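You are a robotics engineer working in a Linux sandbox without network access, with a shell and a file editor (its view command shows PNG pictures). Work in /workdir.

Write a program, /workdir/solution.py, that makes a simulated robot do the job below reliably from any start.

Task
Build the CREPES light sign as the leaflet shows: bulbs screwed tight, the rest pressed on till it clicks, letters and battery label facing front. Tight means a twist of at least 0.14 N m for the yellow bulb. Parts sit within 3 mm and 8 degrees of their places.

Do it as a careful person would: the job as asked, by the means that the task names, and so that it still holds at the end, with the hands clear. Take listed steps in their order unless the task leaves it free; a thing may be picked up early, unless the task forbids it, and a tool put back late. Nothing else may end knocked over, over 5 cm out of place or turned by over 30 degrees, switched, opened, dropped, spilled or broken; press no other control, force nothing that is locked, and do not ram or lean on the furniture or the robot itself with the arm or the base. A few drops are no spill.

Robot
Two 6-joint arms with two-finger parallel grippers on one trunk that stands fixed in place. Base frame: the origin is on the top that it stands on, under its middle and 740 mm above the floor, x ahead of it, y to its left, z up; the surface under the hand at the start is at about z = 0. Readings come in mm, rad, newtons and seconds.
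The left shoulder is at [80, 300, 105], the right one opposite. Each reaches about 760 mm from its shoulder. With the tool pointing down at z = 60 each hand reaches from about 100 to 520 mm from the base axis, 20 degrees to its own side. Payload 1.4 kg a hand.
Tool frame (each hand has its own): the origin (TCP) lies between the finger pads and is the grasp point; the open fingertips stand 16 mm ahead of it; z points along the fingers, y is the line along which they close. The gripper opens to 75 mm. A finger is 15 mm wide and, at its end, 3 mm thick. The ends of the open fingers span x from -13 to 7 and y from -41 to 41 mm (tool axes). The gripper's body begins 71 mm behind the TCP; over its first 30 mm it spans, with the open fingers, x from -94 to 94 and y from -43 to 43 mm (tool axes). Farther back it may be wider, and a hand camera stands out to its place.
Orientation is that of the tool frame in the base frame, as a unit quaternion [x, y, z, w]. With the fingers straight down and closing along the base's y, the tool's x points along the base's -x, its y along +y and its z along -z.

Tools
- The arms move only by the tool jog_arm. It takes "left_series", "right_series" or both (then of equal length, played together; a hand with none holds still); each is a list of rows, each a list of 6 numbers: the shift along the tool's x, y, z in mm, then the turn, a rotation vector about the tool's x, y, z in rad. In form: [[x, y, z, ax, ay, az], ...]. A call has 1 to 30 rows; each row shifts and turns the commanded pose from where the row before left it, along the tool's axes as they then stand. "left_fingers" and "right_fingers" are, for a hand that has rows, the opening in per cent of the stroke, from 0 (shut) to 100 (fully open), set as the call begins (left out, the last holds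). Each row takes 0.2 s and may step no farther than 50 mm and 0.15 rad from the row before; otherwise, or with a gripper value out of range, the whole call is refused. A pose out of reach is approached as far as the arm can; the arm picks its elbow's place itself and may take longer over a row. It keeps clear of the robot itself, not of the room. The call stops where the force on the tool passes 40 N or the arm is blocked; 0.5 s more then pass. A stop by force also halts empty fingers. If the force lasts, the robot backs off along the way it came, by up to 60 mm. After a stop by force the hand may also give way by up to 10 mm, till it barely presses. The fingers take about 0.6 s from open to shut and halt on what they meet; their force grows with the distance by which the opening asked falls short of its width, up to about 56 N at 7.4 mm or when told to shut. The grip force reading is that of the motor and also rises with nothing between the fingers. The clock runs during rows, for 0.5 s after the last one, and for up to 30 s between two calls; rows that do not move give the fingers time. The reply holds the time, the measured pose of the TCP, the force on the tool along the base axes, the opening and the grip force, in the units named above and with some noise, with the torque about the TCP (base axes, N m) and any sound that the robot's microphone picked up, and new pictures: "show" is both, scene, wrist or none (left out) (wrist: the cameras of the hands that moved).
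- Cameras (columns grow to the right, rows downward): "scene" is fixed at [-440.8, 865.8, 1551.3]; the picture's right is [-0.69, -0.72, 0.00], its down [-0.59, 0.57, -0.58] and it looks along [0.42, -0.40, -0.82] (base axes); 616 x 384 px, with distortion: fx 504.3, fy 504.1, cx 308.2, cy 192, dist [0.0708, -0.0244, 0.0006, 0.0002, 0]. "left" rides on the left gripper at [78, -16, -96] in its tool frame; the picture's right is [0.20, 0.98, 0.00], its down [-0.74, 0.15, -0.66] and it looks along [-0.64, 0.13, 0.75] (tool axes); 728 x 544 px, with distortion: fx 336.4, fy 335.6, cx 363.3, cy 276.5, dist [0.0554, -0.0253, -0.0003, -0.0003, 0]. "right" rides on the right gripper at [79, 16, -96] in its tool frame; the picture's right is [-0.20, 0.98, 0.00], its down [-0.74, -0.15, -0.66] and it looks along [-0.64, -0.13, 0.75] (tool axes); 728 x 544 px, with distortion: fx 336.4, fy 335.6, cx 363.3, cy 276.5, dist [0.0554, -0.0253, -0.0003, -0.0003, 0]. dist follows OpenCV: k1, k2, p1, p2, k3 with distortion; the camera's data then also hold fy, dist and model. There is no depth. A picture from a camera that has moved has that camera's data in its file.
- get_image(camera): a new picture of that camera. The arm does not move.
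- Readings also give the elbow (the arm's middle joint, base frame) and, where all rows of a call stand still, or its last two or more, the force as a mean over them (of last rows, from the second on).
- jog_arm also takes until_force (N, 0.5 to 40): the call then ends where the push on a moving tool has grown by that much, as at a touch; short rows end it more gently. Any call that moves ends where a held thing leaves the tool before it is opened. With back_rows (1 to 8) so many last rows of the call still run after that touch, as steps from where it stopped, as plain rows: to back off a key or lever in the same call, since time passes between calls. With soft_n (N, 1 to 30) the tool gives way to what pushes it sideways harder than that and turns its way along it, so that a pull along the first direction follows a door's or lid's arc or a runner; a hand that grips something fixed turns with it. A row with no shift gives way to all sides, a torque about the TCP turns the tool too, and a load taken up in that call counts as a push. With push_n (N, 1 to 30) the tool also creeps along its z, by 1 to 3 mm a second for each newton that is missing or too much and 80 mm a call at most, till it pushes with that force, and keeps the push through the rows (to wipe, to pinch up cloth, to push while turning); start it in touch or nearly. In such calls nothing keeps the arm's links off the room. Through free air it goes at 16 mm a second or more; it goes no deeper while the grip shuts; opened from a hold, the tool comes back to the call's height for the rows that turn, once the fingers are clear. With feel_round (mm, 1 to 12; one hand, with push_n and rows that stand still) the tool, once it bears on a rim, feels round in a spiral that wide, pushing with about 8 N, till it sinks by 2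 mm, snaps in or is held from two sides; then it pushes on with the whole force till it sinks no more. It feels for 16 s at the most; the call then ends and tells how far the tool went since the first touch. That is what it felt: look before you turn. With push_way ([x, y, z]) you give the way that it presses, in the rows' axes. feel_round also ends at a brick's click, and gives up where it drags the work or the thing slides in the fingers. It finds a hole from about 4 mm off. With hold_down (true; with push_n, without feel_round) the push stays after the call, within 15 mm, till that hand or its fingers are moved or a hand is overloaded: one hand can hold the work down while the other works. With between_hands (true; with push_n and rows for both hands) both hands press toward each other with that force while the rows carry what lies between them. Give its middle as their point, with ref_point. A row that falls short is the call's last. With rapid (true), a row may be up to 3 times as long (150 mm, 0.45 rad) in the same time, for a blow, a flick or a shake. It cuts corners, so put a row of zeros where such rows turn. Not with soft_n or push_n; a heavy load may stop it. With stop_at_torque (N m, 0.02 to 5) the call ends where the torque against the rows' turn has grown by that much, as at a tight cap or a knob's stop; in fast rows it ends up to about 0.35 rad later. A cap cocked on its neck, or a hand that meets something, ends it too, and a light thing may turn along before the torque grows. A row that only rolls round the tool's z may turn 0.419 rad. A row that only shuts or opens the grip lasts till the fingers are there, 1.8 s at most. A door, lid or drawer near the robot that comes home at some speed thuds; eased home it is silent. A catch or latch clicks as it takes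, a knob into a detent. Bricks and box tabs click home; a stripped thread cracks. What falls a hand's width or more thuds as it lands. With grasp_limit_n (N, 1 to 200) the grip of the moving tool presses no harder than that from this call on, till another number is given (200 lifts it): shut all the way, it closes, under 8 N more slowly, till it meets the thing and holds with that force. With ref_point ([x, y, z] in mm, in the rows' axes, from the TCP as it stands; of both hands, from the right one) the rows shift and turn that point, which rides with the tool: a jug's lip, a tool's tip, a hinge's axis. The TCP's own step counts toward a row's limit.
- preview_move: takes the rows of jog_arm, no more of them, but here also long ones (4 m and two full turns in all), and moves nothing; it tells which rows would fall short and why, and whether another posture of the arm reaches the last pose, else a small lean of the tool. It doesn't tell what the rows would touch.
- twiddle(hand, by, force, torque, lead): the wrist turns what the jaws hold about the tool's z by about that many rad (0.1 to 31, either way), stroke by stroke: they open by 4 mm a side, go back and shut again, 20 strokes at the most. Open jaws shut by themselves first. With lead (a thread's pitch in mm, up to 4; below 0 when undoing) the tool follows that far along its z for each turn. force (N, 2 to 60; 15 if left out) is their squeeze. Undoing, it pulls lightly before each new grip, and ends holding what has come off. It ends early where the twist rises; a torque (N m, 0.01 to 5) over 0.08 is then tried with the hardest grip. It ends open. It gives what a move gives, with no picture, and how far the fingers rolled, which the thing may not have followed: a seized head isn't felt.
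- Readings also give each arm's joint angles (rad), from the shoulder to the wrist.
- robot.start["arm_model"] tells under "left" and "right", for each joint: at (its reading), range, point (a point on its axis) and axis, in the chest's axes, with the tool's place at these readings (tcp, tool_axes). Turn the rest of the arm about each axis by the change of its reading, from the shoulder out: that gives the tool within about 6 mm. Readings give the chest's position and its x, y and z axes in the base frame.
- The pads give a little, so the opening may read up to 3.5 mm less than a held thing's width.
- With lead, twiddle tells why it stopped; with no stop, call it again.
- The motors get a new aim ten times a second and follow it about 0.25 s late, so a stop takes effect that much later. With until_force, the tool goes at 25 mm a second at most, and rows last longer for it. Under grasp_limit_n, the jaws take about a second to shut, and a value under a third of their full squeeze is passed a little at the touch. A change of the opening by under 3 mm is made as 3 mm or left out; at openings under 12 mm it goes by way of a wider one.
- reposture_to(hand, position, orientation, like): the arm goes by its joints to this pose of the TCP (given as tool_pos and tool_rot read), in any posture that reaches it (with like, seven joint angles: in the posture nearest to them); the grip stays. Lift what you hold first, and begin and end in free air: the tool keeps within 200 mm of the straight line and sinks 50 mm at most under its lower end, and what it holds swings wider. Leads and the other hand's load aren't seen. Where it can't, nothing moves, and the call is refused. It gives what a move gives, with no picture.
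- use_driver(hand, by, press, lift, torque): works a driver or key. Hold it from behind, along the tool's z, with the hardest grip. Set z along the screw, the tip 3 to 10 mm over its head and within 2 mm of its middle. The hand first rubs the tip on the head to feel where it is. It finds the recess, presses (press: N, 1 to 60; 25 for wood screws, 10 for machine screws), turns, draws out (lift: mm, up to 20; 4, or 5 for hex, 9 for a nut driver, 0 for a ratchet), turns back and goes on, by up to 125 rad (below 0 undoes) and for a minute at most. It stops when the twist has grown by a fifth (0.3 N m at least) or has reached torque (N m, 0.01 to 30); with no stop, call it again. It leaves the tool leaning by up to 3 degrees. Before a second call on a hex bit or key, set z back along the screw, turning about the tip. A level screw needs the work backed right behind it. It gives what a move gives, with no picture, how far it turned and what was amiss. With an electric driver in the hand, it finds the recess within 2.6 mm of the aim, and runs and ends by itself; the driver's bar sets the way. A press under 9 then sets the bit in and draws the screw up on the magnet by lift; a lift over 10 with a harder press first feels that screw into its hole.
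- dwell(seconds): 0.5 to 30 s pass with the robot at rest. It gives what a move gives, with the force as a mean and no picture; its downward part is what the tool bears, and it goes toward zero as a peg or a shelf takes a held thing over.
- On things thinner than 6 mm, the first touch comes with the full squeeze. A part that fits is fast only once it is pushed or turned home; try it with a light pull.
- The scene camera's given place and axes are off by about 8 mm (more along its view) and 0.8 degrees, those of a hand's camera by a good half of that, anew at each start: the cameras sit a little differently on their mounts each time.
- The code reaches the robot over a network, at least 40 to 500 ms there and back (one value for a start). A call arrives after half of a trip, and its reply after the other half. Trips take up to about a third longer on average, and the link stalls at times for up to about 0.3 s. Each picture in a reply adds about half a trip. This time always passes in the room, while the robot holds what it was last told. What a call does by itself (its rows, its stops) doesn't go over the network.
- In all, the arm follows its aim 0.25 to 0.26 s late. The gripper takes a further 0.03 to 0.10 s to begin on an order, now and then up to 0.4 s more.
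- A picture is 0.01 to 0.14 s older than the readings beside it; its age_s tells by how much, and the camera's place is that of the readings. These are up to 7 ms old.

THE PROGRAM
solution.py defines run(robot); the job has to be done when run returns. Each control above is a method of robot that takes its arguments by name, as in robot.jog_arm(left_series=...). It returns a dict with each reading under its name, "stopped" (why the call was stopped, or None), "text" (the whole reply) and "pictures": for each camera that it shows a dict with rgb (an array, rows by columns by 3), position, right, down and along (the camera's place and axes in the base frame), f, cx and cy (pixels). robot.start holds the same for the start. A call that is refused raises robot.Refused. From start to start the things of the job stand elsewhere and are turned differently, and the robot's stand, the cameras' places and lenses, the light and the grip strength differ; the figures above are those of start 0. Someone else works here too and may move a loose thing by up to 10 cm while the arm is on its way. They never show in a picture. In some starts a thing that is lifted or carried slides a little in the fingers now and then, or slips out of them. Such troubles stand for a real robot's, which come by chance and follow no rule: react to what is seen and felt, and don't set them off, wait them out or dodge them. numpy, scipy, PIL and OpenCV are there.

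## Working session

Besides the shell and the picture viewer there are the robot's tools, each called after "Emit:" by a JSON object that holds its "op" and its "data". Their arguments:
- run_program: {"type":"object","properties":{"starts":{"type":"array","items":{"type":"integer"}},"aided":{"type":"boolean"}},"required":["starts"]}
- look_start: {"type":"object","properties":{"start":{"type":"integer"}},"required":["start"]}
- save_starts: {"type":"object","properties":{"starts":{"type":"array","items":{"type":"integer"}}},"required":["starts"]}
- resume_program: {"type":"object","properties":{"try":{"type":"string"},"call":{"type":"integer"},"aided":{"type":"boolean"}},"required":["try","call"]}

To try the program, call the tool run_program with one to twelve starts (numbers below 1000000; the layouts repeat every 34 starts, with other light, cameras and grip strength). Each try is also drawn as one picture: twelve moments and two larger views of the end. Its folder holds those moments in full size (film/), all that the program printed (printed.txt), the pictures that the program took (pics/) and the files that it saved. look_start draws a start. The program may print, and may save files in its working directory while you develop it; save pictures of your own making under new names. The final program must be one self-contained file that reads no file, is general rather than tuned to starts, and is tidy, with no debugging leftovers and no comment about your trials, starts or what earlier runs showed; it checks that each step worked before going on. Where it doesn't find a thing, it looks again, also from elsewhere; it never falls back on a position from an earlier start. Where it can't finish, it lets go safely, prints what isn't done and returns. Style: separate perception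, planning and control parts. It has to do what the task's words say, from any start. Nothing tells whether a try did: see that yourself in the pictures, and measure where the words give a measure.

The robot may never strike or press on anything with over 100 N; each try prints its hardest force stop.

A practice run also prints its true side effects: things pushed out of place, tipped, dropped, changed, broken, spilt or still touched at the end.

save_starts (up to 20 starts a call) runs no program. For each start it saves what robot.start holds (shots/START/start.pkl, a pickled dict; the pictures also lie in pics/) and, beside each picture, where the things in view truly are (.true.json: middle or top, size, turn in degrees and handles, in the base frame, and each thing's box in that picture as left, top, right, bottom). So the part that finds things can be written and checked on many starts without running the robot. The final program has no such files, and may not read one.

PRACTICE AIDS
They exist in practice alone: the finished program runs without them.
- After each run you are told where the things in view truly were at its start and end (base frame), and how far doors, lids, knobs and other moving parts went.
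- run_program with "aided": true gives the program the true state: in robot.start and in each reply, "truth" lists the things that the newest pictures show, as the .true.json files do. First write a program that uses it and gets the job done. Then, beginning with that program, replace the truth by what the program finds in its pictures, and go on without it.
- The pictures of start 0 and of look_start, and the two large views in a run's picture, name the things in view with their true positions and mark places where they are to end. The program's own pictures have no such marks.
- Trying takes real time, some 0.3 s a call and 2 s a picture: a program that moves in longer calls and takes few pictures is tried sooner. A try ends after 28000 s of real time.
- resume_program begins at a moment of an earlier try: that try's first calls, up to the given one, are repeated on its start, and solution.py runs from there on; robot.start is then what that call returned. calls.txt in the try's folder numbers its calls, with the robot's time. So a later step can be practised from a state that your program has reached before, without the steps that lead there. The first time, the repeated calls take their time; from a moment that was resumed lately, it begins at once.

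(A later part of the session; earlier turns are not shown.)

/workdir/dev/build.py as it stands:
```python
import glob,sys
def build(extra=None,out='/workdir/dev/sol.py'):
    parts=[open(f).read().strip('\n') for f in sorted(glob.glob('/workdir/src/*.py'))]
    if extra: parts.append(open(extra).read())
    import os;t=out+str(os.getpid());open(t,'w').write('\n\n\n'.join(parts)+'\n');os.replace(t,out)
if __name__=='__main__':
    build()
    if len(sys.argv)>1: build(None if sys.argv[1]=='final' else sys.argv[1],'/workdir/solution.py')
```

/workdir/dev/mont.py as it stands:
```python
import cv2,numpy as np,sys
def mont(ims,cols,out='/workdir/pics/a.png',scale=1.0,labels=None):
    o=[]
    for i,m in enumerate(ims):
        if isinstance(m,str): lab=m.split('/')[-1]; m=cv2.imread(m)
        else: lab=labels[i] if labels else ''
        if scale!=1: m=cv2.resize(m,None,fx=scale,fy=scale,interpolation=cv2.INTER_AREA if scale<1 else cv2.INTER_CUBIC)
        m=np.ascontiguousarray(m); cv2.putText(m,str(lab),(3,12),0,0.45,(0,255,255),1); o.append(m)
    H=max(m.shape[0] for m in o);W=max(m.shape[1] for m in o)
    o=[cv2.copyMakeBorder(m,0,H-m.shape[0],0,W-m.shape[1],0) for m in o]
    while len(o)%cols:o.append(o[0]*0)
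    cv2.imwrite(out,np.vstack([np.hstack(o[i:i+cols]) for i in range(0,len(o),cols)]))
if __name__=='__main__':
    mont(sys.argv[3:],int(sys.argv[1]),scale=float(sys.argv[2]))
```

```bash
cd /workdir; cat src/81*.py src/66*.py src/67*.py
```

```text
# ----------------------------------------------------------------------------------------------
# Control: looking round
# ----------------------------------------------------------------------------------------------

LEAST_CREDIT = 0.22


def table_points(centre, radius, spacing):
    points = np.mgrid[70:830:spacing, -640:641:spacing, 15:16].reshape(3, -1).T.astype(float)
    return points[(foot_distance(points) < 760) & (np.linalg.norm((points - centre)[:, :2], axis=1) < radius)]


class Scout:
    """Takes the cameras to where they can see the table, the base and the parts."""

    def __init__(self, mover, random):
        self.mover, self.rig, self.eyes, self.room = mover, mover.rig, mover.eyes, mover.room
        self.table = Wish(table_points(np.zeros(3), np.inf, 50), 420.0)
        for arm in self.rig.arms.values():
            self.eyes.find_mount(arm)
        self.finders = {hand: ViewFinder(hand, arm.mount, random) for hand, arm in self.rig.arms.items()}

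    def look(self, wish, hands=HANDS):
        """A list with the picture from the best view that can be reached, or an empty one."""
        hands = [hand for hand in hands if not self.mover.hold or self.mover.hold.arm.hand != hand]
        views = [view for hand in hands for view in
                 self.finders[hand].ranked(self.mover.reach(self.rig.arms[hand]), self.rig.arms[hand].joints, wish)]
        for _, hand, joints in sorted(views, key=lambda view: -view[0]):
            wish.tried.append((hand, joints))
            try:
                self.mover.travel(self.mover.working_arm(hand), joints, STROKE)
            except Setback:
                continue
            if self.rig.arms[hand].mount_support < 0.7:
                self.eyes.find_mount(self.rig.arms[hand])
            picture = self.eyes.picture(self.rig.arms[hand])
            shown = wish.quality(picture.camera[None])[0] * picture.shows(picture.pixels_of(wish.points))
            wish.weights = wish.weights * (1 - 0.8 * shown)
            return [picture]
        return []

    def survey(self):
        """Finds the base, calibrates both arms on it, and maps the parts and the obstacles."""
        pictures = []
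        for arm in self.rig.arms.values():
            self.mover.rise(arm, TALLEST + 50)
        for hand in HANDS[:1] * 4 + HANDS[1:] * 4:
            pictures += self.look(self.table, [hand])
        for _ in range(8):
            self._sight_base(pictures)
            if self.rig.calibration.sightings:
                break
            pictures += self.look(self.table)
        else:
            raise Setback("the sign's base was not found")
        for hand in reversed(HANDS):
            pictures += self._calibrate(hand, 380.0, 2)
        self._map(pictures, {})
        for hand in HANDS:
            pictures += self._calibrate(hand, 230.0, max(self._sightings(hand) + 2, 4))
        self._map(pictures, self._study(pictures))
        for _ in range(5):
            if any(map(self.room.lacks, self.eyes.kinds.values())):
                self.look_round(self.table)

    def _sightings(self, hand):
        return sum(sighting.hand == hand for sighting in self.rig.calibration.sightings)

    def _sight_base(self, pictures):
        for picture in sorted(pictures, key=lambda picture: -np.sum(picture.looks[BLUE] > 128)):
            fit = self.eyes.search_base(self.eyes.placed(picture))
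            if fit:
                self.eyes.learn(picture, fit)

    def _base_wish(self, distance):
        places = np.array(list(product((-250, -195, -70, 70, 195, 250), (-40, 45), [45])), float)
        return Wish(carry(self.rig.calibration.base, places), distance)

    def find_base(self):
        """Finds the base anew when it is not where it was."""
        wish = self._base_wish(380.0)
        for picture in (picture for _ in range(5) for picture in self.look(wish)):
            fit, wish.weights = self.eyes.search_base(picture), 1.0
            if fit:
                distance, angle = apart(self.rig.calibration.base, picture.camera @ fit.seen_from)
                if distance > 7.0 or angle > 0.04:
                    self.rig.calibration.release_base()
                self.eyes.learn(picture, fit)
                self.room.follow_base()
                return

    def _calibrate(self, hand, distance, count):
        """Views the base till a hand has sighted it so many times."""
        wish, pictures = self._base_wish(distance), []
        while self._sightings(hand) < count and len(pictures) < 4:
            wish.weights = 1.0
            new = self.look(wish, [hand])
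            if not new:
                break
            self._sight_base(new)
            pictures += new
        return pictures

    def _map(self, pictures, finds, afresh=True):
        if afresh:
            self.room.forget_space()
        for picture in pictures:
            if self._sightings(picture.arm.hand):
                self.room.carve(self.eyes.placed(picture), self.eyes.empty_above(picture, finds.get(picture, [])))

    def _study(self, pictures, any_rest=False):
        """Enters the lacking parts that pictures agree on; returns what each picture showed of them."""
        rests = []
        for kind in filter(self.room.lacks, self.eyes.kinds.values()):
            lost = [thing for thing in self.room.lost if thing.kind is kind]
            usual = [nearest_rest(kind, thing.pose)[0] for thing in lost] or kind.rests[:1]
            anyhow = any_rest or any(thing.dropped for thing in lost)
            odds = [(rest, 1.0 if any(rest is other for other in usual) else 0.8 * anyhow) for rest in kind.rests]
            rests += [(kind, rest, likely) for rest, likely in odds if likely]
        groups, finds = [], {}
        for picture in pictures:
            for thing in self.eyes.search_parts(self.eyes.placed(picture), self.room.things, rests):
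                group = [group for group in groups if group[0][1].kind.colour == thing.kind.colour
                         and np.linalg.norm(group[0][1].middle - thing.middle) < 35]
                groups += [] if group else [[]]
                (group or groups[-1:])[0].append((picture, thing))
        votes = [(sum(thing.credit for _, thing in group if thing.kind is kind), group, kind)
                 for group in groups for kind in self.eyes.kinds.values()]
        for vote, group, kind in sorted(votes, key=lambda vote: -vote[0]):
            if vote > LEAST_CREDIT and group and self.room.lacks(kind):
                best = max((thing for _, thing in group if thing.kind is kind), key=lambda thing: thing.credit)
                best.pose[2, 3], best.credit = nearest_rest(kind, best.pose)[0][2, 3], vote
                self.room.enter(best)
                while group:
                    picture, thing = group.pop()
                    finds.setdefault(picture, []).append(thing)
        return finds

    def _study_seats(self, picture):
        """Enters the parts that have gone astray and stand on a seat of theirs."""
        for kind in {thing.kind.name: thing.kind for thing in self.room.lost}.values():
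            for seat in self.room.empty_seats(kind):
                place = self.rig.calibration.base @ seat.frame
                height = self.eyes.find_on_seat(picture, kind, seat, place)
                if height is not None and self.room.lacks(kind):
                    self.room.enter(Thing(kind, place @ shift(0, 0, height), seat=seat))

    def look_round(self, wish, any_rest=False):
        """Takes one more view and enters what it shows of lacking parts and of free space."""
        pictures = self.look(wish)
        for picture in pictures:
            self._study_seats(picture)
        finds = self._study(pictures, any_rest)
        for picture in pictures:
            known = [thing for thing in self.room.things if not thing.seated and self.eyes.confirms(picture, thing)]
            self._map([picture], {picture: finds.get(picture, []) + known}, afresh=False)

    def find_lost(self):
        """Looks for the parts that have gone astray, round where they last were."""
        while self.room.lost:
            thing = self.room.lost[0]
            for arm in self.rig.arms.values():
                self.mover.rise(arm, 125.0)
            near, far = (Wish(table_points(thing.middle, radius, radius / 5), 1.1 * radius + 130) for radius in (130, 260))
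            for count, wish in enumerate([near] * 3 + [far] * 3):
                if thing in self.room.lost:
                    self.look_round(wish, any_rest=count > 0)
            self.room.lost = [other for other in self.room.lost if other.kind is not thing.kind]

    def find(self, kind):
        """Looks over the table till a loose part of a kind is known, and returns those known."""
        self.find_lost()
        for count in range(12):
            if self.room.loose(kind):
                break
            self.look_round(self.table, any_rest=count % 3 == 2)
        return self.room.loose(kind)

    def read_label(self, thing):
        """Looks at the faces of the standing battery till its label tells its front and top."""
        for side in (-1, -1, 1, 1):
            face = carry(thing.pose, list(product((-15, 15), [14 * side], (10, 40, 70))))
            if not thing.oriented:
                wish = Wish(face, 210.0, side * thing.pose[:3, 1], tried=thing.views)
                for picture in self.look(wish):
                    fit, frame = self.eyes.find_nearby(picture, thing.kind, thing.pose)
                    labelled = self.eyes.read_label(picture, frame if fit.support > 0.4 else thing.pose)
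                    if labelled is not None:
                        thing.pose, thing.oriented = labelled, True
# ----------------------------------------------------------------------------------------------
# Planning: turning a bulb, and drawing a far part nearer
# ----------------------------------------------------------------------------------------------

SWEEP_STEP = np.radians(5.0)


def sinking(tools, sunk, deepest):
    """The poses of a stroke as they follow the thread down from that deep."""
    depths = sunk + np.arange(len(tools)) * SWEEP_STEP * THREAD_PITCH / (2 * np.pi)
    return pose(position=-np.outer(np.minimum(depths, deepest), UP)) @ tools


def longest_stroke(reach, axis, tool, gap):
    """The poses of the longest clockwise turn that a tool pose can make about a frame's z, from wherever."""
    tools = axis @ pose(turn(2, -SWEEP_STEP * np.arange(144))) @ inverse(axis) @ tool
    free = (reach.room(tools) > 0.05) & (reach.joints(tools)[:, 2] > 0.6)
    free[free] = reach.clearance(tools[free], gap) > 2.0
    labels, count = ndimage.label(free)
    return tools[labels == 1 + np.argmax(np.bincount(labels)[1:])][:46] if count else tools[:0]


def best_stroke(reaches, bulb, gap, tried):
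    """The hand and the tool poses that turn a standing bulb with the fewest strokes and the least lean."""
    options = []
    for hand, lean in product(HANDS, np.radians(np.arange(-48, 49, 4))):
        tool = bulb @ pose(turn(1, np.pi + lean), GLOBE_CENTRE * UP) @ shift(0, 0, -2)
        tools = longest_stroke(reaches[hand], bulb, tool, gap)
        options.append((len(tools) * 0.75 ** tried.count(hand) - 20 * abs(lean), hand, tools))
    return max(options, key=lambda option: option[0])[1:]


@dataclass
class Drag:
    """A tool pose with the shut fingertips on top of a part, and the pull along the table."""
    hand: str
    tool: np.ndarray
    pull: np.ndarray


def pressing_place(kind, frame, way):
    """A flat place on top of a part, so far behind its middle that it does not tip when it is drawn along a way."""
    heights = np.zeros(MAP_SHAPE, np.int16)
    stamp_points(heights, carry(frame, kind.skin))
    low, high = cv2.erode(heights, disc(2)), cv2.dilate(heights, disc(2))
    cells = np.argwhere((low > 0.5 * heights.max()) & (high - low <= 6))
    places = np.c_[MAP_CORNER + MAP_CELL * (cells + 0.5), heights[tuple(cells.T)] - 1.0]
    wanted = carry(frame, kind.model.middle) - 0.45 * heights.max() * way
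    return places[norm(places - wanted, axis=1).argmin()]


def pressing_tools(hand, place):
    """Tool poses in which the shut fingertips touch a place from above, and how awkward each is."""
    outward = place - ARM_FOOT * [1, SIDE[hand], 1]
    aside, tilt, roll = np.mgrid[-0.9:0.91:0.45, -0.9:1.31:0.1, -2:3].reshape(3, -1)
    rotations = turn(2, np.arctan2(outward[1], outward[0]) + aside) @ turn(1, np.pi - tilt) @ turn(2, roll * np.pi / 4)
    front, back = FINGER[0][1:3], FINGER[1][2]
    tips = carry(pose(rotations), [(x, y, FINGER[0][0]) for x in front for y in (-2.8, 2.8)])
    weights = np.exp(-tips[..., 2:] + tips[..., 2:].min(1, keepdims=True))
    lowest = np.sum(tips * weights, 1) / weights.sum(1)
    steep = carry(pose(rotations), [back, 0.0, FINGER[1][0]])[:, 2] > lowest[:, 2] + 8.0
    return pose(rotations, place - lowest)[steep], (np.abs(tilt) + 0.15 * np.abs(aside) + 0.02 * np.abs(roll))[steep]


def drag_along(reaches, kind, frame, pull):
    """The handiest way to draw a part along the table by a pull, or None."""
    place, options = pressing_place(kind, frame, unit(pull)), []
    for hand, reach in reaches.items():
        tools, costs = pressing_tools(hand, place)
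        ends = np.stack([tools, shift(*pull) @ tools])
        roomy = reach.lifting_room(ends, 12.0).min(0) > 0.04
        tools, costs = tools[roomy], costs[roomy]
        if len(tools):
            along = pose(position=np.outer(np.linspace(0, 1, 2 + int(norm(pull) / 25)), pull))[:, None] @ tools
            clear = np.minimum(reach.clearance(along, 0.0).min(0), reach.entry_clearance(tools, 0.0))
            costs = np.where((clear > 3.0) & (reach.room(along).min(0) > 0.04), costs + 0.005 * np.maximum(14 - clear, 0) ** 2, np.inf)
            options.append((costs.min(), Drag(hand, tools[costs.argmin()], pull)))
    cost, drag = min(options, key=lambda option: option[0], default=(np.inf, None))
    return drag if np.isfinite(cost) else None


def free_pulls(terrain, kind, frame, random):
    """For each of some directions, the pulls (the least first) by which a part can slide without meeting anything."""
    outline = carry(frame, kind.shell) * [1, 1, 0] + 9 * UP
    for angle in (random.uniform() + np.arange(24)) * np.pi / 12:
        pulls = np.outer(np.arange(0, 261, 20), turn(2, angle)[:, 0])
        beside = terrain.clearance(outline + pulls[:, None])
        yield pulls[np.logical_and.accumulate(beside >= min(beside[0], 8.0))]
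# ----------------------------------------------------------------------------------------------
# Planning: where to look from
# ----------------------------------------------------------------------------------------------

VIEW_LOW, VIEW_HIGH = np.array([-1.4, -0.35, 0.6, 0.4, 0.6, -1.95]), np.array([1.3, 1.1, 2.4, 1.48, 2.54, 1.95])


@dataclass
class Wish:
    """Points to be seen from about a distance, the way they face, how much each is still wanted, and views had."""
    points: np.ndarray
    distance: float
    facing: np.ndarray = field(default_factory=UP.copy)
    weights: np.ndarray = 1.0
    tried: list = field(default_factory=list)

    def quality(self, cameras):
        """How well (0 to 1) each camera would show each point in the part of its picture above the fingers."""
        seen = carry(inverse(cameras), self.points)
        across, down = np.moveaxis(seen[..., :2] / np.maximum(seen[..., 2:], 1.0), -1, 0)
        framed = ramp(np.abs(across), 1.0, 0.85) * ramp(down, -0.76, -0.64) * ramp(down - 0.35 * np.abs(across), -0.1, -0.2)
        length = np.linalg.norm(seen, axis=-1)
        square_on = (cameras[:, None, :3, 3] - self.points) @ self.facing / length
        near = ramp(length / self.distance, 2.4, 1.0) * ramp(length / self.distance, 0.4, 0.75)
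        return framed * near * ramp(square_on, 0.15 + 0.2 * self.facing[2], 0.85)


class ViewFinder:
    """A stock of poses of one hand in which its camera looks down on the table."""

    def __init__(self, hand, mount, random):
        joints = random.uniform(VIEW_LOW, VIEW_HIGH, (24000, 6))
        tools = arm_pose(hand, joints)
        gaze = (tools @ mount)[:, 2, :3] @ unit([0.0, -0.42, 1.0])
        usable = (gaze < -0.5) & (tools[:, 2, 3] > 70) & (SIDE[hand] * tools[:, 1, 3] > -130)
        self.hand, self.joints, self.tools, self.cameras = hand, joints[usable], tools[usable], tools[usable] @ mount

    def ranked(self, reach, now, wish):
        """(merit, hand, joint readings) of the best free views."""
        ends = np.stack([self.tools[:, :3, 3], self.cameras[:, :3, 3]], 1)
        options = np.flatnonzero(reach.terrain.clearance(ends) > 20.0)[:1500000 // len(wish.points)]
        quality = wish.quality(self.cameras[options]) * wish.weights
        discount = 1 - 0.07 * np.abs(self.joints[options] - now).max(1)
        for hand, joints in wish.tried:
            if hand == self.hand:
                discount *= ramp(np.linalg.norm(self.joints[options] - joints, axis=1), 0.2, 1.2)
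        best = np.argsort(-quality.sum(1) * discount)[:200]
        options, quality, discount = options[best], quality[best], discount[best]
        for share in (0.1, 0.2, 0.35):
            between = wish.points + share * (self.cameras[options, None, :3, 3] - wish.points)
            quality *= np.where(reach.terrain.heights[map_cells(between)][..., 0] < between[..., 2] + 10.0, 1.0, 0.6)
        tools = self.tools[options]
        joints = reach.joints(tools)
        merits = quality.sum(1) * discount * (reach.room(tools) > 0.02) * (reach.clearance(tools, STROKE) > 14.0)
        return [(merits[k], self.hand, joints[k]) for k in np.argsort(-merits)[:6] if merits[k] > 0]
```

```bash
cd /workdir; cat src/30*.py src/42*.py; grep -h -E "DRAG|dragged|FORCE.*drag" runs/013_start{3,9,22}/notes.txt | head -50
```

```text
# ----------------------------------------------------------------------------------------------
# The kit: shapes of its parts (origin under the middle, x to the reader's right, y to the back)
# ----------------------------------------------------------------------------------------------

WORD = "CREPES"
FRONT_ROW, BACK_ROW, LOW_STEP, HIGH_STEP = -40.0, 45.0, 30.5, 62.0
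SOCKETS, SHAFT, HOLDER = (-108.0, -36.0, 36.0, 108.0), -175.3, 179.0
LETTER_PLACES = 62.0 * (np.arange(6) - 2.5)
SOCKET_RIM, SHAFT_TOP, HOLDER_RIM, PEG_TOP = 49.4, 46.0, 52.6, 73.0
GLOBE_CENTRE, GLOBE_RADIUS = 46.5, 20.1
BLOCK_FLOOR, BLOCK_TOP = 4.0, 22.0
THREAD_START, THREAD_LENGTH, THREAD_PITCH = 41.5, 11.5, 3.6
KIT_COUNTS = {"bulb": len(SOCKETS), "knob": 1, "battery": 1, **{letter: WORD.count(letter) for letter in WORD}}


@dataclass(eq=False)
class Seat:
    """A part's place on the base, and how far over it the part first meets the base."""
    name: str
    kind: str
    frame: np.ndarray
    lead: float


def seats():
    """The seats in the leaflet's order; that of a bulb is where its thread begins."""
    return [*(Seat(f"bulb {number}", "bulb", shift(x, FRONT_ROW, THREAD_START), SOCKET_RIM - THREAD_START)
              for number, x in enumerate(SOCKETS, 1)),
            Seat("knob", "knob", shift(SHAFT, FRONT_ROW, 33.5), SHAFT_TOP - 33.5),
            Seat("battery", "battery", shift(HOLDER, FRONT_ROW, LOW_STEP), HOLDER_RIM - LOW_STEP),
            *(Seat(f"letter {number} ({letter})", letter, shift(x, BACK_ROW, HIGH_STEP), PEG_TOP - HIGH_STEP)
              for number, (letter, x) in enumerate(zip(WORD, LETTER_PLACES), 1))]


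def arc(x, y, rx, ry, first, last, count):
    angles = np.radians(np.linspace(first, last, count))
    return np.c_[x + rx * np.cos(angles), y + ry * np.sin(angles)]


def pen_stroke(path, width, cap):
    """The outline of a stroke along a path, with square ends that stand out by cap."""
    ahead = unit(np.gradient(path, axis=0, edge_order=2))
    aside = ahead[np.r_[0, :len(path), -1], ::-1] * [width / 2, -width / 2]
    path = np.vstack([path[0] - cap * ahead[0], path, path[-1] + cap * ahead[-1]])
    return np.vstack([path + aside, (path - aside)[::-1]])


def glyph(letter):
    """The loops of a letter's red face, as (x, z) seen from the front."""
    stem = [(-23, 87), (-23, 17), (-11, 17), (-11, 44)]
    eye = np.vstack([[(-11, 75)], arc(1.6, 65.5, 9.5, 9.5, 90, -90, 9), [(-11, 56)]])
    return {
        "C": [pen_stroke(np.vstack([arc(0.9, 63, 18, 18, 42.5, 180, 10), arc(0.9, 40, 18, 18, 180, 317.5, 10)]), 12, 6)],
        "E": [[(-22.4, 17), (22.4, 17), (22.4, 28.7), (-10.8, 28.7), (-10.8, 46.2), (16.2, 46.2), (16.2, 57.8),
               (-10.8, 57.8), (-10.8, 75.4), (22.4, 75.4), (22.4, 87), (-22.4, 87)]],
        "P": [np.vstack([stem, arc(1.6, 65.5, 21.5, 21.5, -90, 90, 13)]), eye],
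        "R": [np.vstack([stem, [(-3.8, 44), (9, 17), (22.3, 17)], arc(1.6, 65.5, 21.5, 21.5, -70, 90, 12)]), eye],
        "S": [pen_stroke(np.vstack([arc(0, 66.3, 16.7, 14.7, 32.5, 245.5, 15),
                                    arc(0, 36.9, 16.7, 14.7, 65.5, -147.5, 15)]), 12, 2.5)],
    }[letter]


def letter_model(letter):
    face = Prism(glyph(letter), -10, 10, RED, frame=pose(turn(0, np.pi / 2)))
    return Model([box(-25, 25, -15, 15, 0, 17, BLACK, 0.6), face], 2.5)


def bulb_model():
    globe = arc(0, GLOBE_CENTRE, GLOBE_RADIUS, GLOBE_RADIUS, -39, 89.9, 13)
    globe[-1, 0] = 0.0
    return Model([Lathe([(0, 0), (6.7, 0), (12.95, 5.8), (12.95, 21.2), (0, 21.2)], STEEL),
                  Lathe(np.vstack([[(0, 21.2), (12.5, 21.2), (13.9, 29)], globe]), YELLOW)], 2.0)


def globe_model():
    globe = arc(0, GLOBE_CENTRE, GLOBE_RADIUS, GLOBE_RADIUS, -89.9, 89.9, 19)
    globe[[0, -1], 0] = 0.0
    return Model([Lathe(globe, YELLOW)], 2.0)


def knob_model():
    return Model([Lathe([(0, 0), (14, 0), (14, 19.5), (12.5, 21), (0, 21)], PALE)], 1.8)


def battery_model():
    return Model([box(-20, 20, -14, 14, 0, 75, PALE, 2.0)], 2.5)


def base_model():
    ring = [(13.5, LOW_STEP), (18.5, LOW_STEP), (18.5, SOCKET_RIM), (15.1, SOCKET_RIM), (13.5, SOCKET_RIM - 1.5)]
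    holder = [rectangle(-24.3, 24.3, -18.4, 18.4), rectangle(-20.4, 20.4, -14.3, 14.3)[::-1]]
    solids = [box(-210, 210, -74.9, 74.9, 0, LOW_STEP, BLUE, 1.5),
              box(-210, 210, 15, 74.9, LOW_STEP - 4, HIGH_STEP, BLUE, 1.5),
              Prism(holder, LOW_STEP, HOLDER_RIM, BLACK, 0.3, shift(HOLDER, FRONT_ROW, 0)),
              rod(SHAFT, FRONT_ROW, 6.8, LOW_STEP, 33.5, STEEL), pin(SHAFT, FRONT_ROW, 2.9, 33.5, SHAFT_TOP, STEEL)]
    solids += [Lathe(ring, BLACK, shift(x, FRONT_ROW, 0)) for x in SOCKETS]
    solids += [rod(x, FRONT_ROW, 4, LOW_STEP - 1, 31, BRASS) for x in SOCKETS]
    solids += [pin(x + dx, BACK_ROW, 2.65, HIGH_STEP, PEG_TOP, BRASS) for x in LETTER_PLACES for dx in (-13, 13)]
    return Model(solids, 4.0)


# Sections of a finger in the tool frame: z, front x, back x, inner face, outer face at front and at back.
FINGER = [(16.2, 6.7, -5.5, 0.0, 2.8, 2.8), (-12.2, 8.3, -26.6, 0.0, 6.6, 2.5), (-54.6, 9.4, -65.8, 3.0, 23.2, 8.0)]
FINGER_ROOT = (-66.0, 10.0, -100.0, 0.0, 23.0, 12.0)
STROKE = 75.0


def finger_rings(sections, side):
    return np.array([[(front, side * inner, z), (front, side * thick, z), (back, side * thin, z),
                      (back, side * inner, z)] for z, front, back, inner, thick, thin in sections])


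def fingers_model(sides, gap):
    rings = [finger_rings(FINGER, side) + [0, side * gap / 2, 0] for side in sides]
    model = Model([Hull(ring[k:k + 2].reshape(-1, 3), BLACK) for ring in rings for k in (0, 1)], 2.0)
    model.sharp[:] = False
    return model
# ----------------------------------------------------------------------------------------------
# Perception: searching a picture for things
# ----------------------------------------------------------------------------------------------


def patches(mask):
    """The pixels of each connected patch of a mask that is more than a speck."""
    _, labels, stats, _ = cv2.connectedComponentsWithStats(cv2.morphologyEx(np.uint8(mask), cv2.MORPH_OPEN, disc(1)))
    return [np.argwhere(labels == label)[:, ::-1] for label in 1 + np.flatnonzero(stats[1:, cv2.CC_STAT_AREA] >= 40)]


def laid_flat(picture, pixels, height):
    """The middle and the area (mm2) of some pixels, as thrown on a level plane."""
    eye, some = picture.camera[:3, 3], pixels[::1 + len(pixels) // 400]
    rays = picture.rays(some) @ picture.camera[:3, :3].T
    depths = (height - eye[2]) / np.minimum(rays[:, 2], -1e-3)
    areas = depths ** 3 / (picture.focal.prod() * (eye[2] - height))
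    return np.average(eye + rays * depths[:, None], 0, areas), areas.mean() * len(pixels)


@dataclass
class Match:
    """A pose and the area (mm2) that speaks for it; that as a share of the thing; how much of its place shows."""
    pose: np.ndarray
    gain: float
    agreement: float
    shown: float


class Overhead:
    """A part of a picture laid flat on a level plane, where drawings of things are slid over it."""

    def __init__(self, picture, colour, taken, centre, half, cell):
        self.eye, self.colour, self.centre, self.cell = picture.camera[:3, 3], colour, centre, cell
        span = cell * np.arange(-int(half / cell), int(half / cell) + 1)
        pixels = picture.pixels_of(centre + np.stack(np.meshgrid(span, span, [0.0], indexing="ij"), -1)[:, :, 0])
        cells = np.clip(pixels, 0, picture.size - 1).astype(int)
        shown = picture.shows(pixels) & (taken[cells[..., 1], cells[..., 0]] == 0)
        self.layers = np.float32(np.stack([shown * picture.look_of(colour, pixels),
                                           shown * picture.look_of(BLACK, pixels), shown], -1))

    def draw(self, skin, materials, frame):
        """The materials that the camera would see, and the cell of the drawing's corner from the centre."""
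        points = carry(frame, skin) - self.eye
        flat = self.eye[:2] + points[:, :2] * (self.centre[2] - self.eye[2]) / points[:, 2:] - self.centre[:2]
        cells = np.round(flat / self.cell).astype(int)
        corner = cells.min(0) - 3
        drawing = np.zeros(np.minimum(cells.max(0) - corner + 4, len(self.layers)), np.uint8)
        order = np.argsort(-np.sum(points ** 2, 1))
        drawing[tuple(np.minimum(cells - corner, np.array(drawing.shape) - 1)[order].T)] = materials[order]
        return drawing, corner

    def match(self, skin, materials, frame):
        """The best shift of a thing that is posed over the origin."""
        frame = shift(*self.centre[:2], 0) @ frame
        drawing, corner = self.draw(skin, materials, frame)
        own, dark, body = np.float32(drawing == self.colour), np.float32(drawing == BLACK), np.uint8(drawing > 0)
        ring = cv2.dilate(body, disc(3)) - cv2.dilate(body, disc(1))
        gains = cv2.matchTemplate(self.layers, np.dstack([2 * own - dark - ring, 2 * dark, -own - dark]), cv2.TM_CCORR)
        row, col = np.unravel_index(gains.argmax(), gains.shape)
        shown = self.layers[row:row + len(own), col:col + own.shape[1], 2]
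        place = cv2.fillConvexPoly(ring, cv2.convexHull(cv2.findNonZero(body)), 1) > 0
        moved = (np.array([row, col]) - len(self.layers) // 2 - corner) * self.cell
        return Match(shift(*moved, 0) @ frame, gains[row, col] * self.cell ** 2,
                     gains[row, col] / max(np.sum(shown * (own + dark)), 1.0), shown[place].mean())

    def best(self, model, skin, rest, yaws):
        """The best match of a model in one rest; only the upper faces of pale things show their colour."""
        materials = model.material_at(skin)
        if self.colour == PALE:
            points = carry(rest, skin)
            inner = model.material_at(carry(inverse(rest), points + 2.5 * unit(points * [1, 1, 0]))) != NOTHING
            materials = np.where(inner & (points[:, 2] > points[:, 2].max() - 2.5), PALE, STEEL)
        return max((self.match(skin, materials, on_table(0, 0, yaw) @ rest) for yaw in yaws), key=lambda match: match.gain)
234 638s DRAG battery [ 687. -348.   15.] False None cpu 0.3
235 644s DRAG battery [ 687. -348.   15.] False None cpu 0.3
236 648s DRAG battery [ 687. -348.   15.] False None cpu 0.3
237 654s DRAG battery [ 687. -348.   15.] False None cpu 0.3
237 654s DRAG battery [ 687. -348.   15.] True right [ -99. -196.    0.] 51 cpu 0.3
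245 684s DRAG battery [ 687. -359.   15.] False None cpu 0.3
246 689s DRAG battery [ 687. -359.   15.] False None cpu 0.3
247 693s DRAG battery [ 687. -359.   15.] False None cpu 0.3
247 693s DRAG battery [ 687. -359.   15.] True right [-169. -197.    0.] 45 cpu 0.4
258 740s DRAG battery [ 688. -356.   15.] False None cpu 0.3
259 746s DRAG battery [ 688. -356.   15.] False None cpu 0.3
260 750s DRAG battery [ 688. -356.   15.] False None cpu 0.3
261 757s DRAG battery [ 688. -356.   15.] False None cpu 0.3
261 757s DRAG battery [ 688. -356.   15.] True right [-170. -196.    0.] 45 cpu 0.4
272 803s DRAG battery [ 691. -356.   15.] False None cpu 0.3
273 808s DRAG battery [ 691. -356.   15.] False None cpu 0.3
274 812s DRAG battery [ 691. -356.   15.] False None cpu 0.3
274 812s DRAG battery [ 691. -356.   15.] True right [-157. -207.    0.] 45 cpu 0.4
285 859s DRAG battery [ 695. -356.   15.] False None cpu 0.3
286 864s DRAG battery [ 695. -356.   15.] False None cpu 0.3
20 76s DRAG R [577.  50.  13.] False None cpu 0.6
20 76s DRAG R [577.  50.  13.] False None cpu 0.7
202 615s DRAG knob [ 476. -115.    7.] False None cpu 3.1
203 622s DRAG knob [ 476. -115.    7.] False None cpu 2.8
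204 628s DRAG knob [ 476. -115.    7.] False None cpu 3.1
204 628s DRAG R [577.  50.  13.] False left [ -52. -130.    0.] 28 cpu 0.6
208 650s   dragged to [540. -81.  14.]
208 650s DRAG knob [ 476. -115.    7.] False None cpu 2.2
209 656s DRAG knob [ 476. -115.    7.] False None cpu 2.3
213 672s DRAG knob [ 476. -115.    7.] False None cpu 2.3
214 679s DRAG knob [ 476. -115.    7.] False None cpu 2.5
214 679s DRAG R [537. -80.   8.] False None cpu 0.6
214 679s DRAG knob [ 476. -115.    7.] True right [-213.  111.    0.] 0 cpu 2.7
238 759s DRAG battery [ 224. -101.   11.] False None cpu 2.8
238 759s DRAG battery [ 224. -101.   11.] True right [140.  -9.   0.] 0 cpu 3.1
241 777s   dragged to [ 346. -116.   11.]
242 786s DRAG battery [ 346. -116.   10.] False None cpu 2.2
242 786s DRAG R [537. -80.   8.] False None cpu 0.8
242 786s DRAG battery [ 346. -116.   10.] True right [-47.  88.   0.] 0 cpu 2.3
244 801s   FORCE [2.9, -7.2, 17.7] drag
245 803s   dragged to [303. -53.  13.]
279 888s DRAG R [537. -80.   8.] False None cpu 1.1
279 888s DRAG R [537. -80.   8.] False None cpu 0.9
310 971s DRAG R [537. -80.   8.] False None cpu 0.9
312 980s DRAG R [537. -80.   8.] False None cpu 0.9
314 991s DRAG R [537. -80.   8.] False None cpu 0.9
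316 1000s DRAG R [537. -80.   8.] False None cpu 1.0
316 1000s DRAG R [537. -80.   8.] True right [-200.   -4.    0.] 5 cpu 1.2
320 1020s   dragged to [365. -68.  14.]
27 128s DRAG S [497.   4.  13.] False None cpu 0.6
```

```bash
cd /workdir; for s in 3 9 22 0 13; do echo == $s; grep -E -A6 "DRAG .*(left|right) \[" runs/013_start$s/notes.txt | grep -E "DRAG .*(left|right)|dragged|FORCE|PRINT|sight" | cut -c1-150 | head -24; done; cat src/60*.py | sed -n 40,143p
```

```text
== 3
237 654s DRAG battery [ 687. -348.   15.] True right [ -99. -196.    0.] 51 cpu 0.3
238 660s   sight battery 0.80 141 [-2.8 -3.1 -7.4  0.7 -0.5  0.9]
241 671s   sight battery 0.16 42 [ 2.2  1.3 -3.3  0.4  8.5 -0. ]
241 671s PRINT battery: the battery is not where it was
247 693s DRAG battery [ 687. -359.   15.] True right [-169. -197.    0.] 45 cpu 0.4
248 700s   sight battery 0.88 129 [-2.3 -1.5  4.7 -0.  -0.1  0.6]
251 711s   sight battery 0.24 37 [-12.1   2.6  -6.2   0.3   4.5   0.1]
251 711s PRINT battery: the battery is not where it was
261 757s DRAG battery [ 688. -356.   15.] True right [-170. -196.    0.] 45 cpu 0.4
262 763s   sight battery 0.89 133 [-6.8 -0.9  4.4 -0.  -0.1  0.2]
265 775s   sight battery 0.22 38 [-8.4  2.4 -9.3  0.3  3.1 -0. ]
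265 775s PRINT battery: the battery is not where it was
274 812s DRAG battery [ 691. -356.   15.] True right [-157. -207.    0.] 45 cpu 0.4
275 819s   sight battery 0.88 130 [-7.4 -0.4  3.2  0.1  0.2  0.4]
278 831s   sight battery 0.21 39 [-8.4  3.3 11.9  0.1  2.6 -0.5]
278 831s PRINT battery: the battery is not where it was
== 9
204 628s DRAG R [577.  50.  13.] False left [ -52. -130.    0.] 28 cpu 0.6
206 641s   sight R 0.63 143 [ 1.8  2.4  2.1 -0.1 -0.   0.2]
208 650s   sight R 0.63 119 [4.7 1.5 7.1 0.2 0.8 0.5]
208 650s   dragged to [540. -81.  14.]
214 679s DRAG knob [ 476. -115.    7.] True right [-213.  111.    0.] 0 cpu 2.7
215 692s   sight knob 0.91 124 [-1.1  1.  -1.4  0.   0.  -0. ]
218 703s   sight knob 0.35 71 [ -0.6 -10.3   0.5  -0.1  -0.1  -0. ]
218 703s PRINT knob: the knob is not where it was
238 759s DRAG battery [ 224. -101.   11.] True right [140.  -9.   0.] 0 cpu 3.1
239 769s   sight battery 0.80 110 [ 4.4  0.3  5.9 -0.  -0.   1. ]
241 777s   sight battery 0.89 100 [-4.3 -0.4 -6.  -0.1  0.   0.6]
241 777s   dragged to [ 346. -116.   11.]
242 786s   sight battery 0.92 105 [ 0.5 -1.3 -0.4 -0.  -0.1 -0.7]
242 786s PRINT battery: the battery does not lie as was thought
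242 786s DRAG battery [ 346. -116.   10.] True right [-47.  88.   0.] 0 cpu 2.3
243 796s   sight battery 0.75 101 [ 1.2 -0.3  1.9 -0.2  0.4  0.8]
244 801s   FORCE [2.9, -7.2, 17.7] drag
245 803s   sight battery 0.90 132 [-3.8  2.1 -3.1 -0.1  0.3  0.3]
245 803s   dragged to [303. -53.  13.]
246 812s   sight battery 0.92 118 [ 0.5 -1.3  0.8 -0.8 -0.3 -0.9]
316 1000s DRAG R [537. -80.   8.] True right [-200.   -4.    0.] 5 cpu 1.2
317 1010s   sight R 0.73 209 [-0.1  1.1 -3.3 -0.4  0.3 -0. ]
320 1020s   sight R 0.76 204 [ 3.8  3.4 -9.3 -0.1  0.5 -0.1]
320 1020s   dragged to [365. -68.  14.]
== 22
27 128s DRAG P [573. 308.  13.] False left [-72. -35.   0.] 11 cpu 0.5
28 135s   sight P 0.75 186 [ 3.3  6.2  1.3  0.2 -0.2  0.7]
30 141s   sight P 0.62 126 [ 4.2 -0.9  0.7  0.2 -0.5 -0.3]
30 141s   dragged to [514. 269.  13.]
216 654s DRAG knob [ 645. -305.    9.] True right [-236. -109.    0.] 34 cpu 1.5
217 663s   sight knob 0.74 91 [-2.5  0.5 -1.1 -0.1  0.1 -0. ]
220 674s   sight knob 0.16 40 [ 6.5 -4.9 -0.4 -0.   0.  -0. ]
220 674s PRINT knob: the knob is not where it was
310 918s DRAG R [689. 301.  13.] False left [-200.  132.    0.] 45 cpu 0.4
311 924s   sight R 0.89 239 [ 1.8 -8.6 -2.5  0.7  0.3  0.9]
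314 936s   sight R 0.80 219 [-23.5   4.1 -14.5   0.1   7.6   0.4]
314 936s   dragged to [483. 412.  11.]
315 944s   sight R 0.95 218 [-0.2 -1.5 -3.6  0.  -0.4  0.4]
450 1304s DRAG S [497.   4.  13.] True right [ 15. -79.   0.] 28 cpu 2.7
452 1316s   sight S 0.76 223 [ 1.4 -1.9  2.1 -0.3 -0.2 -0.1]
454 1323s   sight S 0.74 219 [-1.9  0.3 -0.5 -0.2  0.2 -0.2]
454 1323s   dragged to [514. -60.  12.]
454 1323s DRAG S [514. -60.  12.] True right [-10. -79.   0.] 17 cpu 0.8
456 1334s   sight S 0.79 205 [ 0.1 -0.6  0.4 -0.1  0.1  0.1]
458 1341s   sight S 0.79 189 [-0.8  0.8 -1.8 -0.1 -0.1  0.1]
458 1341s   dragged to [ 511. -130.   13.]
459 1345s DRAG S [ 511. -130.   13.] True right [ -0. 180.   0.] 22 cpu 1.4
461 1356s   sight S 0.77 217 [ 0.4  0.1 -1.1 -0.1  0.1 -0.1]
463 1365s   sight S 0.76 214 [ 1.8 -1.  -1.5 -0.3  0.5 -0.3]
== 0
== 13
228 706s DRAG battery [ 553. -138.   15.] True right [  8. 260.   0.] 34 cpu 1.0
230 717s   sight battery 0.86 96 [ 5.7  0.1 -4.2 -0.1 -1.2  0.6]
233 729s   sight battery 0.75 84 [ 5.7  1.2 -2.5  0.2 -0.4  0.6]
233 729s   dragged to [575. 124.  15.]
241 756s DRAG battery [575. 124.  15.] False left [-48.  64.   0.] 22 cpu 0.8
242 764s   sight battery 0.78 131 [ 3.6 -4.1  5.9 -0.7  0.   0.4]
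244 772s   sight battery 0.87 137 [ 2.7 -1.   1.7 -1.   0.2  0.2]
244 772s   dragged to [541. 176.  13.]
246 783s   sight battery 0.87 74 [-1.9 -1.3 -0.5  0.   0.2 -0.3]
272 867s DRAG battery [483. 300.  10.] True left [-101.  173.    0.] 0 cpu 2.0
273 877s   sight battery 0.85 120 [ 1.6  1.9  0.7  0.2 -0.1 -1.2]
275 885s   FORCE [3.1, -6.2, 19.0] drag
276 887s   sight battery 0.84 122 [ 0.4  2.5 -0.2 -0.3  0.4 -0.5]
276 887s   dragged to [382. 460.  15.]
277 892s   sight battery 0.90 56 [-0.4  0.5 -1.6 -0.  -0.5  0.1]
455 1360s DRAG E [219. 418.  13.] False left [ 46. -38.   0.] 28 cpu 1.6
457 1372s   sight E 0.68 198 [-4.2  2.6  2.5  0.2 -0.5 -0.4]
459 1379s   sight E 0.70 186 [-5.5 -0.1  0.7  0.2 -0.9 -0.4]
459 1379s   dragged to [249. 384.  15.]
460 1392s   sight E 0.69 180 [ 1.  -1.1 -1.7 -0.1  0.5 -0.4]
    def clearance(self, points):
        return self.clearances(points).min(-1)


class Reach:
    """What one arm can do in a given terrain; joints are readings, poses are true."""

    def __init__(self, shape, calibration, terrain):
        self.hand, self.shape, self.calibration, self.terrain = shape.hand, shape, calibration, terrain

    def joints(self, tools):
        return self.calibration.read_joints(self.hand, tools)

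    def room(self, tools):
        """How far (rad) the arm stays from its joints' limits, or as much from the robot's body."""
        joints = self.joints(tools)
        return np.minimum(joint_room(joints), LEAST_ROOM + body_gap(self.hand, joints) / 300.0)

    def clearances(self, tools, gaps, load=None):
        """Of each point of the hand, of the arm, and of what the hand holds (load, in the tool frame)."""
        parts = [self.terrain.clearances(carry(tools, self.shape.opened(gaps)), self.shape.margins),
                 self.terrain.clearances(self.shape.arm(arm_joints(self.hand, tools)))]
        if load is not None:
            points = carry(tools, load)
            parts.append(np.minimum(self.terrain.clearances(points), points[..., 2] - 3.0))
        return np.concatenate(parts, -1)

    def clearance(self, tools, gaps, load=None):
        return self.clearances(tools, gaps, load).min(-1)

    def eased(self, tool):
        """The pose, leant outward about the TCP as far as the wrist and the elbow need it."""
        for _ in range(12):
            joints = self.joints(tool)
            excess = max(joints[3] - JOINT_HIGH[3] + 0.02, 0.15 * (JOINT_LOW[2] - joints[2]))
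            if excess <= 0:
                break
            axis = arm_chain(self.hand, joints)[2][3]
            tool = pose(Rotation.from_rotvec(-axis * (0.5 * excess + 0.004)).as_matrix() @ tool[:3, :3], tool[:3, 3])
        return tool

    def lifting_room(self, tools, lift):
        """The room at poses and that much higher; none where the fingers would not point down."""
        room = np.full(tools.shape[:-2], -1.0)
        likely = (tools[..., 2, 2] < -0.25) & (norm(tools[..., :2, 3] - ARM_FOOT[:2] * [1, SIDE[self.hand]], axis=-1) < 770)
        likely[likely] = joint_room(arm_joints(self.hand, tools[likely])) > -0.15
        lifted = tools[likely]
        lifted[:, 2, 3] += np.broadcast_to(lift, likely.shape)[likely]
        room[likely] = np.minimum(self.room(tools[likely]), self.room(lifted))
        return room

    def entry_clearance(self, tools, gaps):
        """The clearance of the hand as it comes to poses along its own axis."""
        clear = np.min([self.clearance(tools @ shift(0, 0, -back), gaps) for back in (0, 20, BACK_OFF)], 0)
        behind = self.joints(tools @ shift(0, 0, -BACK_OFF))
        within = ((behind > JOINT_LOW) & (behind < JOINT_HIGH))[..., [0, 4, 5]].all(-1)
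        return np.where(within & (body_gap(self.hand, behind) > 0), clear, -1.0)

    def raised(self, joints, rise, draw_in=0.0):
        tool = arm_pose(self.hand, joints)
        inward = unit((ARM_FOOT * [1, SIDE[self.hand], 1] - tool[:3, 3]) * [1, 1, 0])
        moved = arm_joints(self.hand, shift(*(rise * UP + draw_in * inward)) @ tool)
        moved[[0, 4, 5]] = joints[[0, 4, 5]]
        moved[1:4] += max(JOINT_LOW[2] + 0.1 - moved[2], 0.0) * np.array([-0.5, 1.0, -0.5])
        return np.clip(moved, JOINT_LOW + 0.02, JOINT_HIGH - 0.02)

    def ways(self, start, end):
        """The corners of ways from start to end that are worth trying, the plainest first."""
        yield [start, end]
        heights = [arm_pose(self.hand, joints)[2, 3] for joints in (start, end)]
        for draw_in, rise in product((0.0, 90.0), (0.0, 35.0, 70.0, 110.0, 160.0, 230.0)):
            yield [start, *(self.raised(joints, max(heights) + rise - height, draw_in)
                            for joints, height in zip((start, end), heights)), end]
        random = np.random.default_rng(0)
        for _ in range(150):
            first, last = (self.raised(joints, random.uniform(10, 160), random.uniform(-40, 80)) for joints in (start, end))
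            middle = first + (last - first) * random.uniform(0, 1, 6).round(1)
            yield [start, first, self.raised(middle, random.uniform(0, 160), random.uniform(-40, 160)), last, end]

    def leeway(self, path, gap, load):
        """By how much a path is clearer than is wanted, and than is needed; near its ends less is asked."""
        tools = self.calibration.true_tool(self.hand, path)
        clear = np.c_[self.clearances(tools, gap, load), body_gap(self.hand, path)]
        gone = np.concatenate([[0.0], np.cumsum(norm(np.diff(tools[:, :3, 3], axis=0), axis=1))])
        wanted, needed = np.full(len(path), 15.0), np.full(len(path), LEAST_CLEARANCE)
        for ahead, away in ((slice(None), gone), (slice(None, None, -1), gone[-1] - gone[::-1])):
            rows = clear[ahead]
            rows -= np.minimum(rows[0], 0.0) * (np.logical_and.accumulate(rows < LEAST_CLEARANCE) & (away < 120.0)[:, None])
        for end, away in ((clear[0].min(), gone), (clear[-1].min(), gone[-1] - gone)):
            wanted, needed = np.minimum(wanted, end - 2.0 + 0.12 * away), np.minimum(needed, end - 2.0 + 0.03 * away)
        return np.min(clear.min(1) - wanted), np.min(clear.min(1) - needed)

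    def route(self, start, end, gap, load=None):
        """Joint angles, closely spaced, along a free way from start to end; None if none is found."""
        best, best_spare = None, -np.inf
        for count, corners in enumerate(self.ways(start, end)):
            path = np.vstack([start] + [np.linspace(a, b, 2 + int(np.abs(b - a).max() / 0.025))[1:]
                                        for a, b in zip(corners, corners[1:])])
            spare, least = self.leeway(path, gap, load)
            if spare > best_spare and least >= 0:
                best, best_spare = path, spare
            if best_spare >= -0.15 * max(count - 12, 0):
                break
        return best
```

```bash
cd /workdir; grep -n -E "PRINT|look |things" runs/013_start9/notes.txt | tail -28 | cut -c1-140; cat dev/sh.py; cat dev/u.py | head -40; ls runs/013_*/ds.pkl
```

```text
448:487 1496s look 420.00 ('left', [440.0, 489.0, 357.0])
449:487 1496s things
450:487 1496s PRINT letter 6 (S): no S was found
451:489 1504s look 420.00 ('right', [149.0, -20.0, 418.0])
452:489 1504s things
453:491 1513s look 420.00 ('left', [186.0, 39.0, 296.0])
454:491 1513s things
455:493 1521s look 420.00 ('right', [346.0, -160.0, 339.0])
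456:493 1521s things
457:495 1528s look 420.00 ('left', [55.0, -5.0, 427.0])
458:495 1528s things
459:496 1534s look 420.00 ('left', [208.0, 389.0, 264.0])
460:496 1534s things
461:498 1541s look 420.00 ('right', [293.0, -313.0, 287.0])
462:498 1541s things
463:500 1546s look 420.00 ('left', [279.0, 334.0, 341.0])
464:500 1546s things
465:501 1551s look 420.00 ('left', [285.0, -26.0, 328.0])
466:501 1551s things
467:503 1560s look 420.00 ('right', [176.0, -116.0, 258.0])
468:503 1560s things
469:504 1565s look 420.00 ('right', [279.0, -250.0, 388.0])
470:504 1565s things
471:505 1568s look 420.00 ('right', [237.0, -476.0, 327.0])
472:505 1568s things
473:506 1572s look 420.00 ('right', [77.0, -381.0, 247.0])
474:506 1572s things
475:506 1572s PRINT letter 6 (S): no S was found
from u import *
L=loadlog(sys.argv[1]);D={i:p['file'] for i,(n,kw,o) in enumerate(L) for h,p in o['pictures'].items()}
ims=[cv2.imread(D[int(i)])[:440] for i in sys.argv[4:]]
ims=[np.uint8(255*(m/255.)**.8) for m in ims]
mont(ims,int(sys.argv[2]),scale=float(sys.argv[3]),labels=sys.argv[4:])
import sys,pickle,json,time,glob; sys.path.insert(0,'/workdir/dev')
import build; build.build()
from sol import *
from mont import mont
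np.set_printoptions(precision=2,suppress=True,linewidth=170)
def loadpic(path):
    j=json.load(open(path[:-4]+'.json')); j['rgb']=cv2.imread(path)[...,::-1]; return j
def q6(r,h): q=r[h+'_joint angles']; return np.array(q[:2]+q[3:])
def tool(r,h): return pose(Rotation.from_quat(r[h+'_tool_rot']).as_matrix(),r[h+'_tool_pos'])
def shots(log):
    L=pickle.load(open(log,'rb'));last=None
    for n,kw,o in L:
        if 'left_tool_pos' in o: last=o
        for h,p in (o.get('pictures') or {}).items(): yield h,p,last
def draw(pic,items,zoom=1,gamma=0.75,crop=None):
    im=np.uint8(255*(np.clip(pic.rgb[...,::-1],0,255)/255.)**gamma)
    im[pic.hidden>0]=im[pic.hidden>0]*0.8+[0,0,30]
    im=cv2.resize(im,None,fx=zoom,fy=zoom,interpolation=cv2.INTER_CUBIC)
    for k,(m,T) in enumerate(items):
        c=Contour(m,T,pic)
        if not len(c.points): continue
        _,px,n=c.in_picture(T,pic); off,st=c.match(pic,px,n,1.5)
        for p,o,s in zip((px+.5)*zoom-.5,off,st):
            cv2.circle(im,(int(round(p[0])),int(round(p[1]))),0 if zoom<2 else 1,(0,255,0) if s>0.15 and abs(o)<1.5 else (255,0,255),-1)
    if crop is not None: im=im[max(0,int(crop[1]*zoom)):int(crop[3]*zoom),max(0,int(crop[0]*zoom)):int(crop[2]*zoom)]
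    return im
def deg(s): s=np.array(s,float).copy(); s[...,3:]*=57.296; return s
def loadlog(run):
    """log entries with a loader for their pictures"""
    L=pickle.load(open(f'/workdir/runs/{run}/log.pkl','rb'));files={h:sorted(glob.glob(f'/workdir/runs/{run}/pics/*_{h}.png'),key=lambda f:int(f.split('/')[-1].split('_')[0])) for h in('left','right','scene')}
    for n,kw,o in L:
        for h,p in o['pictures'].items(): p['file']=files[h].pop(0)
    return L
def withrgb(p): return {**p,'rgb':cv2.imread(p['file'])[...,::-1]}
def truemap(L,G=np.eye(4)):
    H=np.zeros(MAP_SHAPE,np.int16)
    for t in L:
        if any(w in t['name'] for w in('leaflet','jar','sugar','bulb block')):
            c=t['centre'];T=G@on_table(c[0],c[1],np.radians(t['yaw']));g=np.mgrid[-.5:.5:300j,-.5:.5:150j].reshape(2,-1).T;z=np.ones(len(g))
            if 'jar' in t['name']: z=1.*(np.hypot(*g.T)<.5)ls: cannot access 'runs/013_*/ds.pkl': No such file or directory
```

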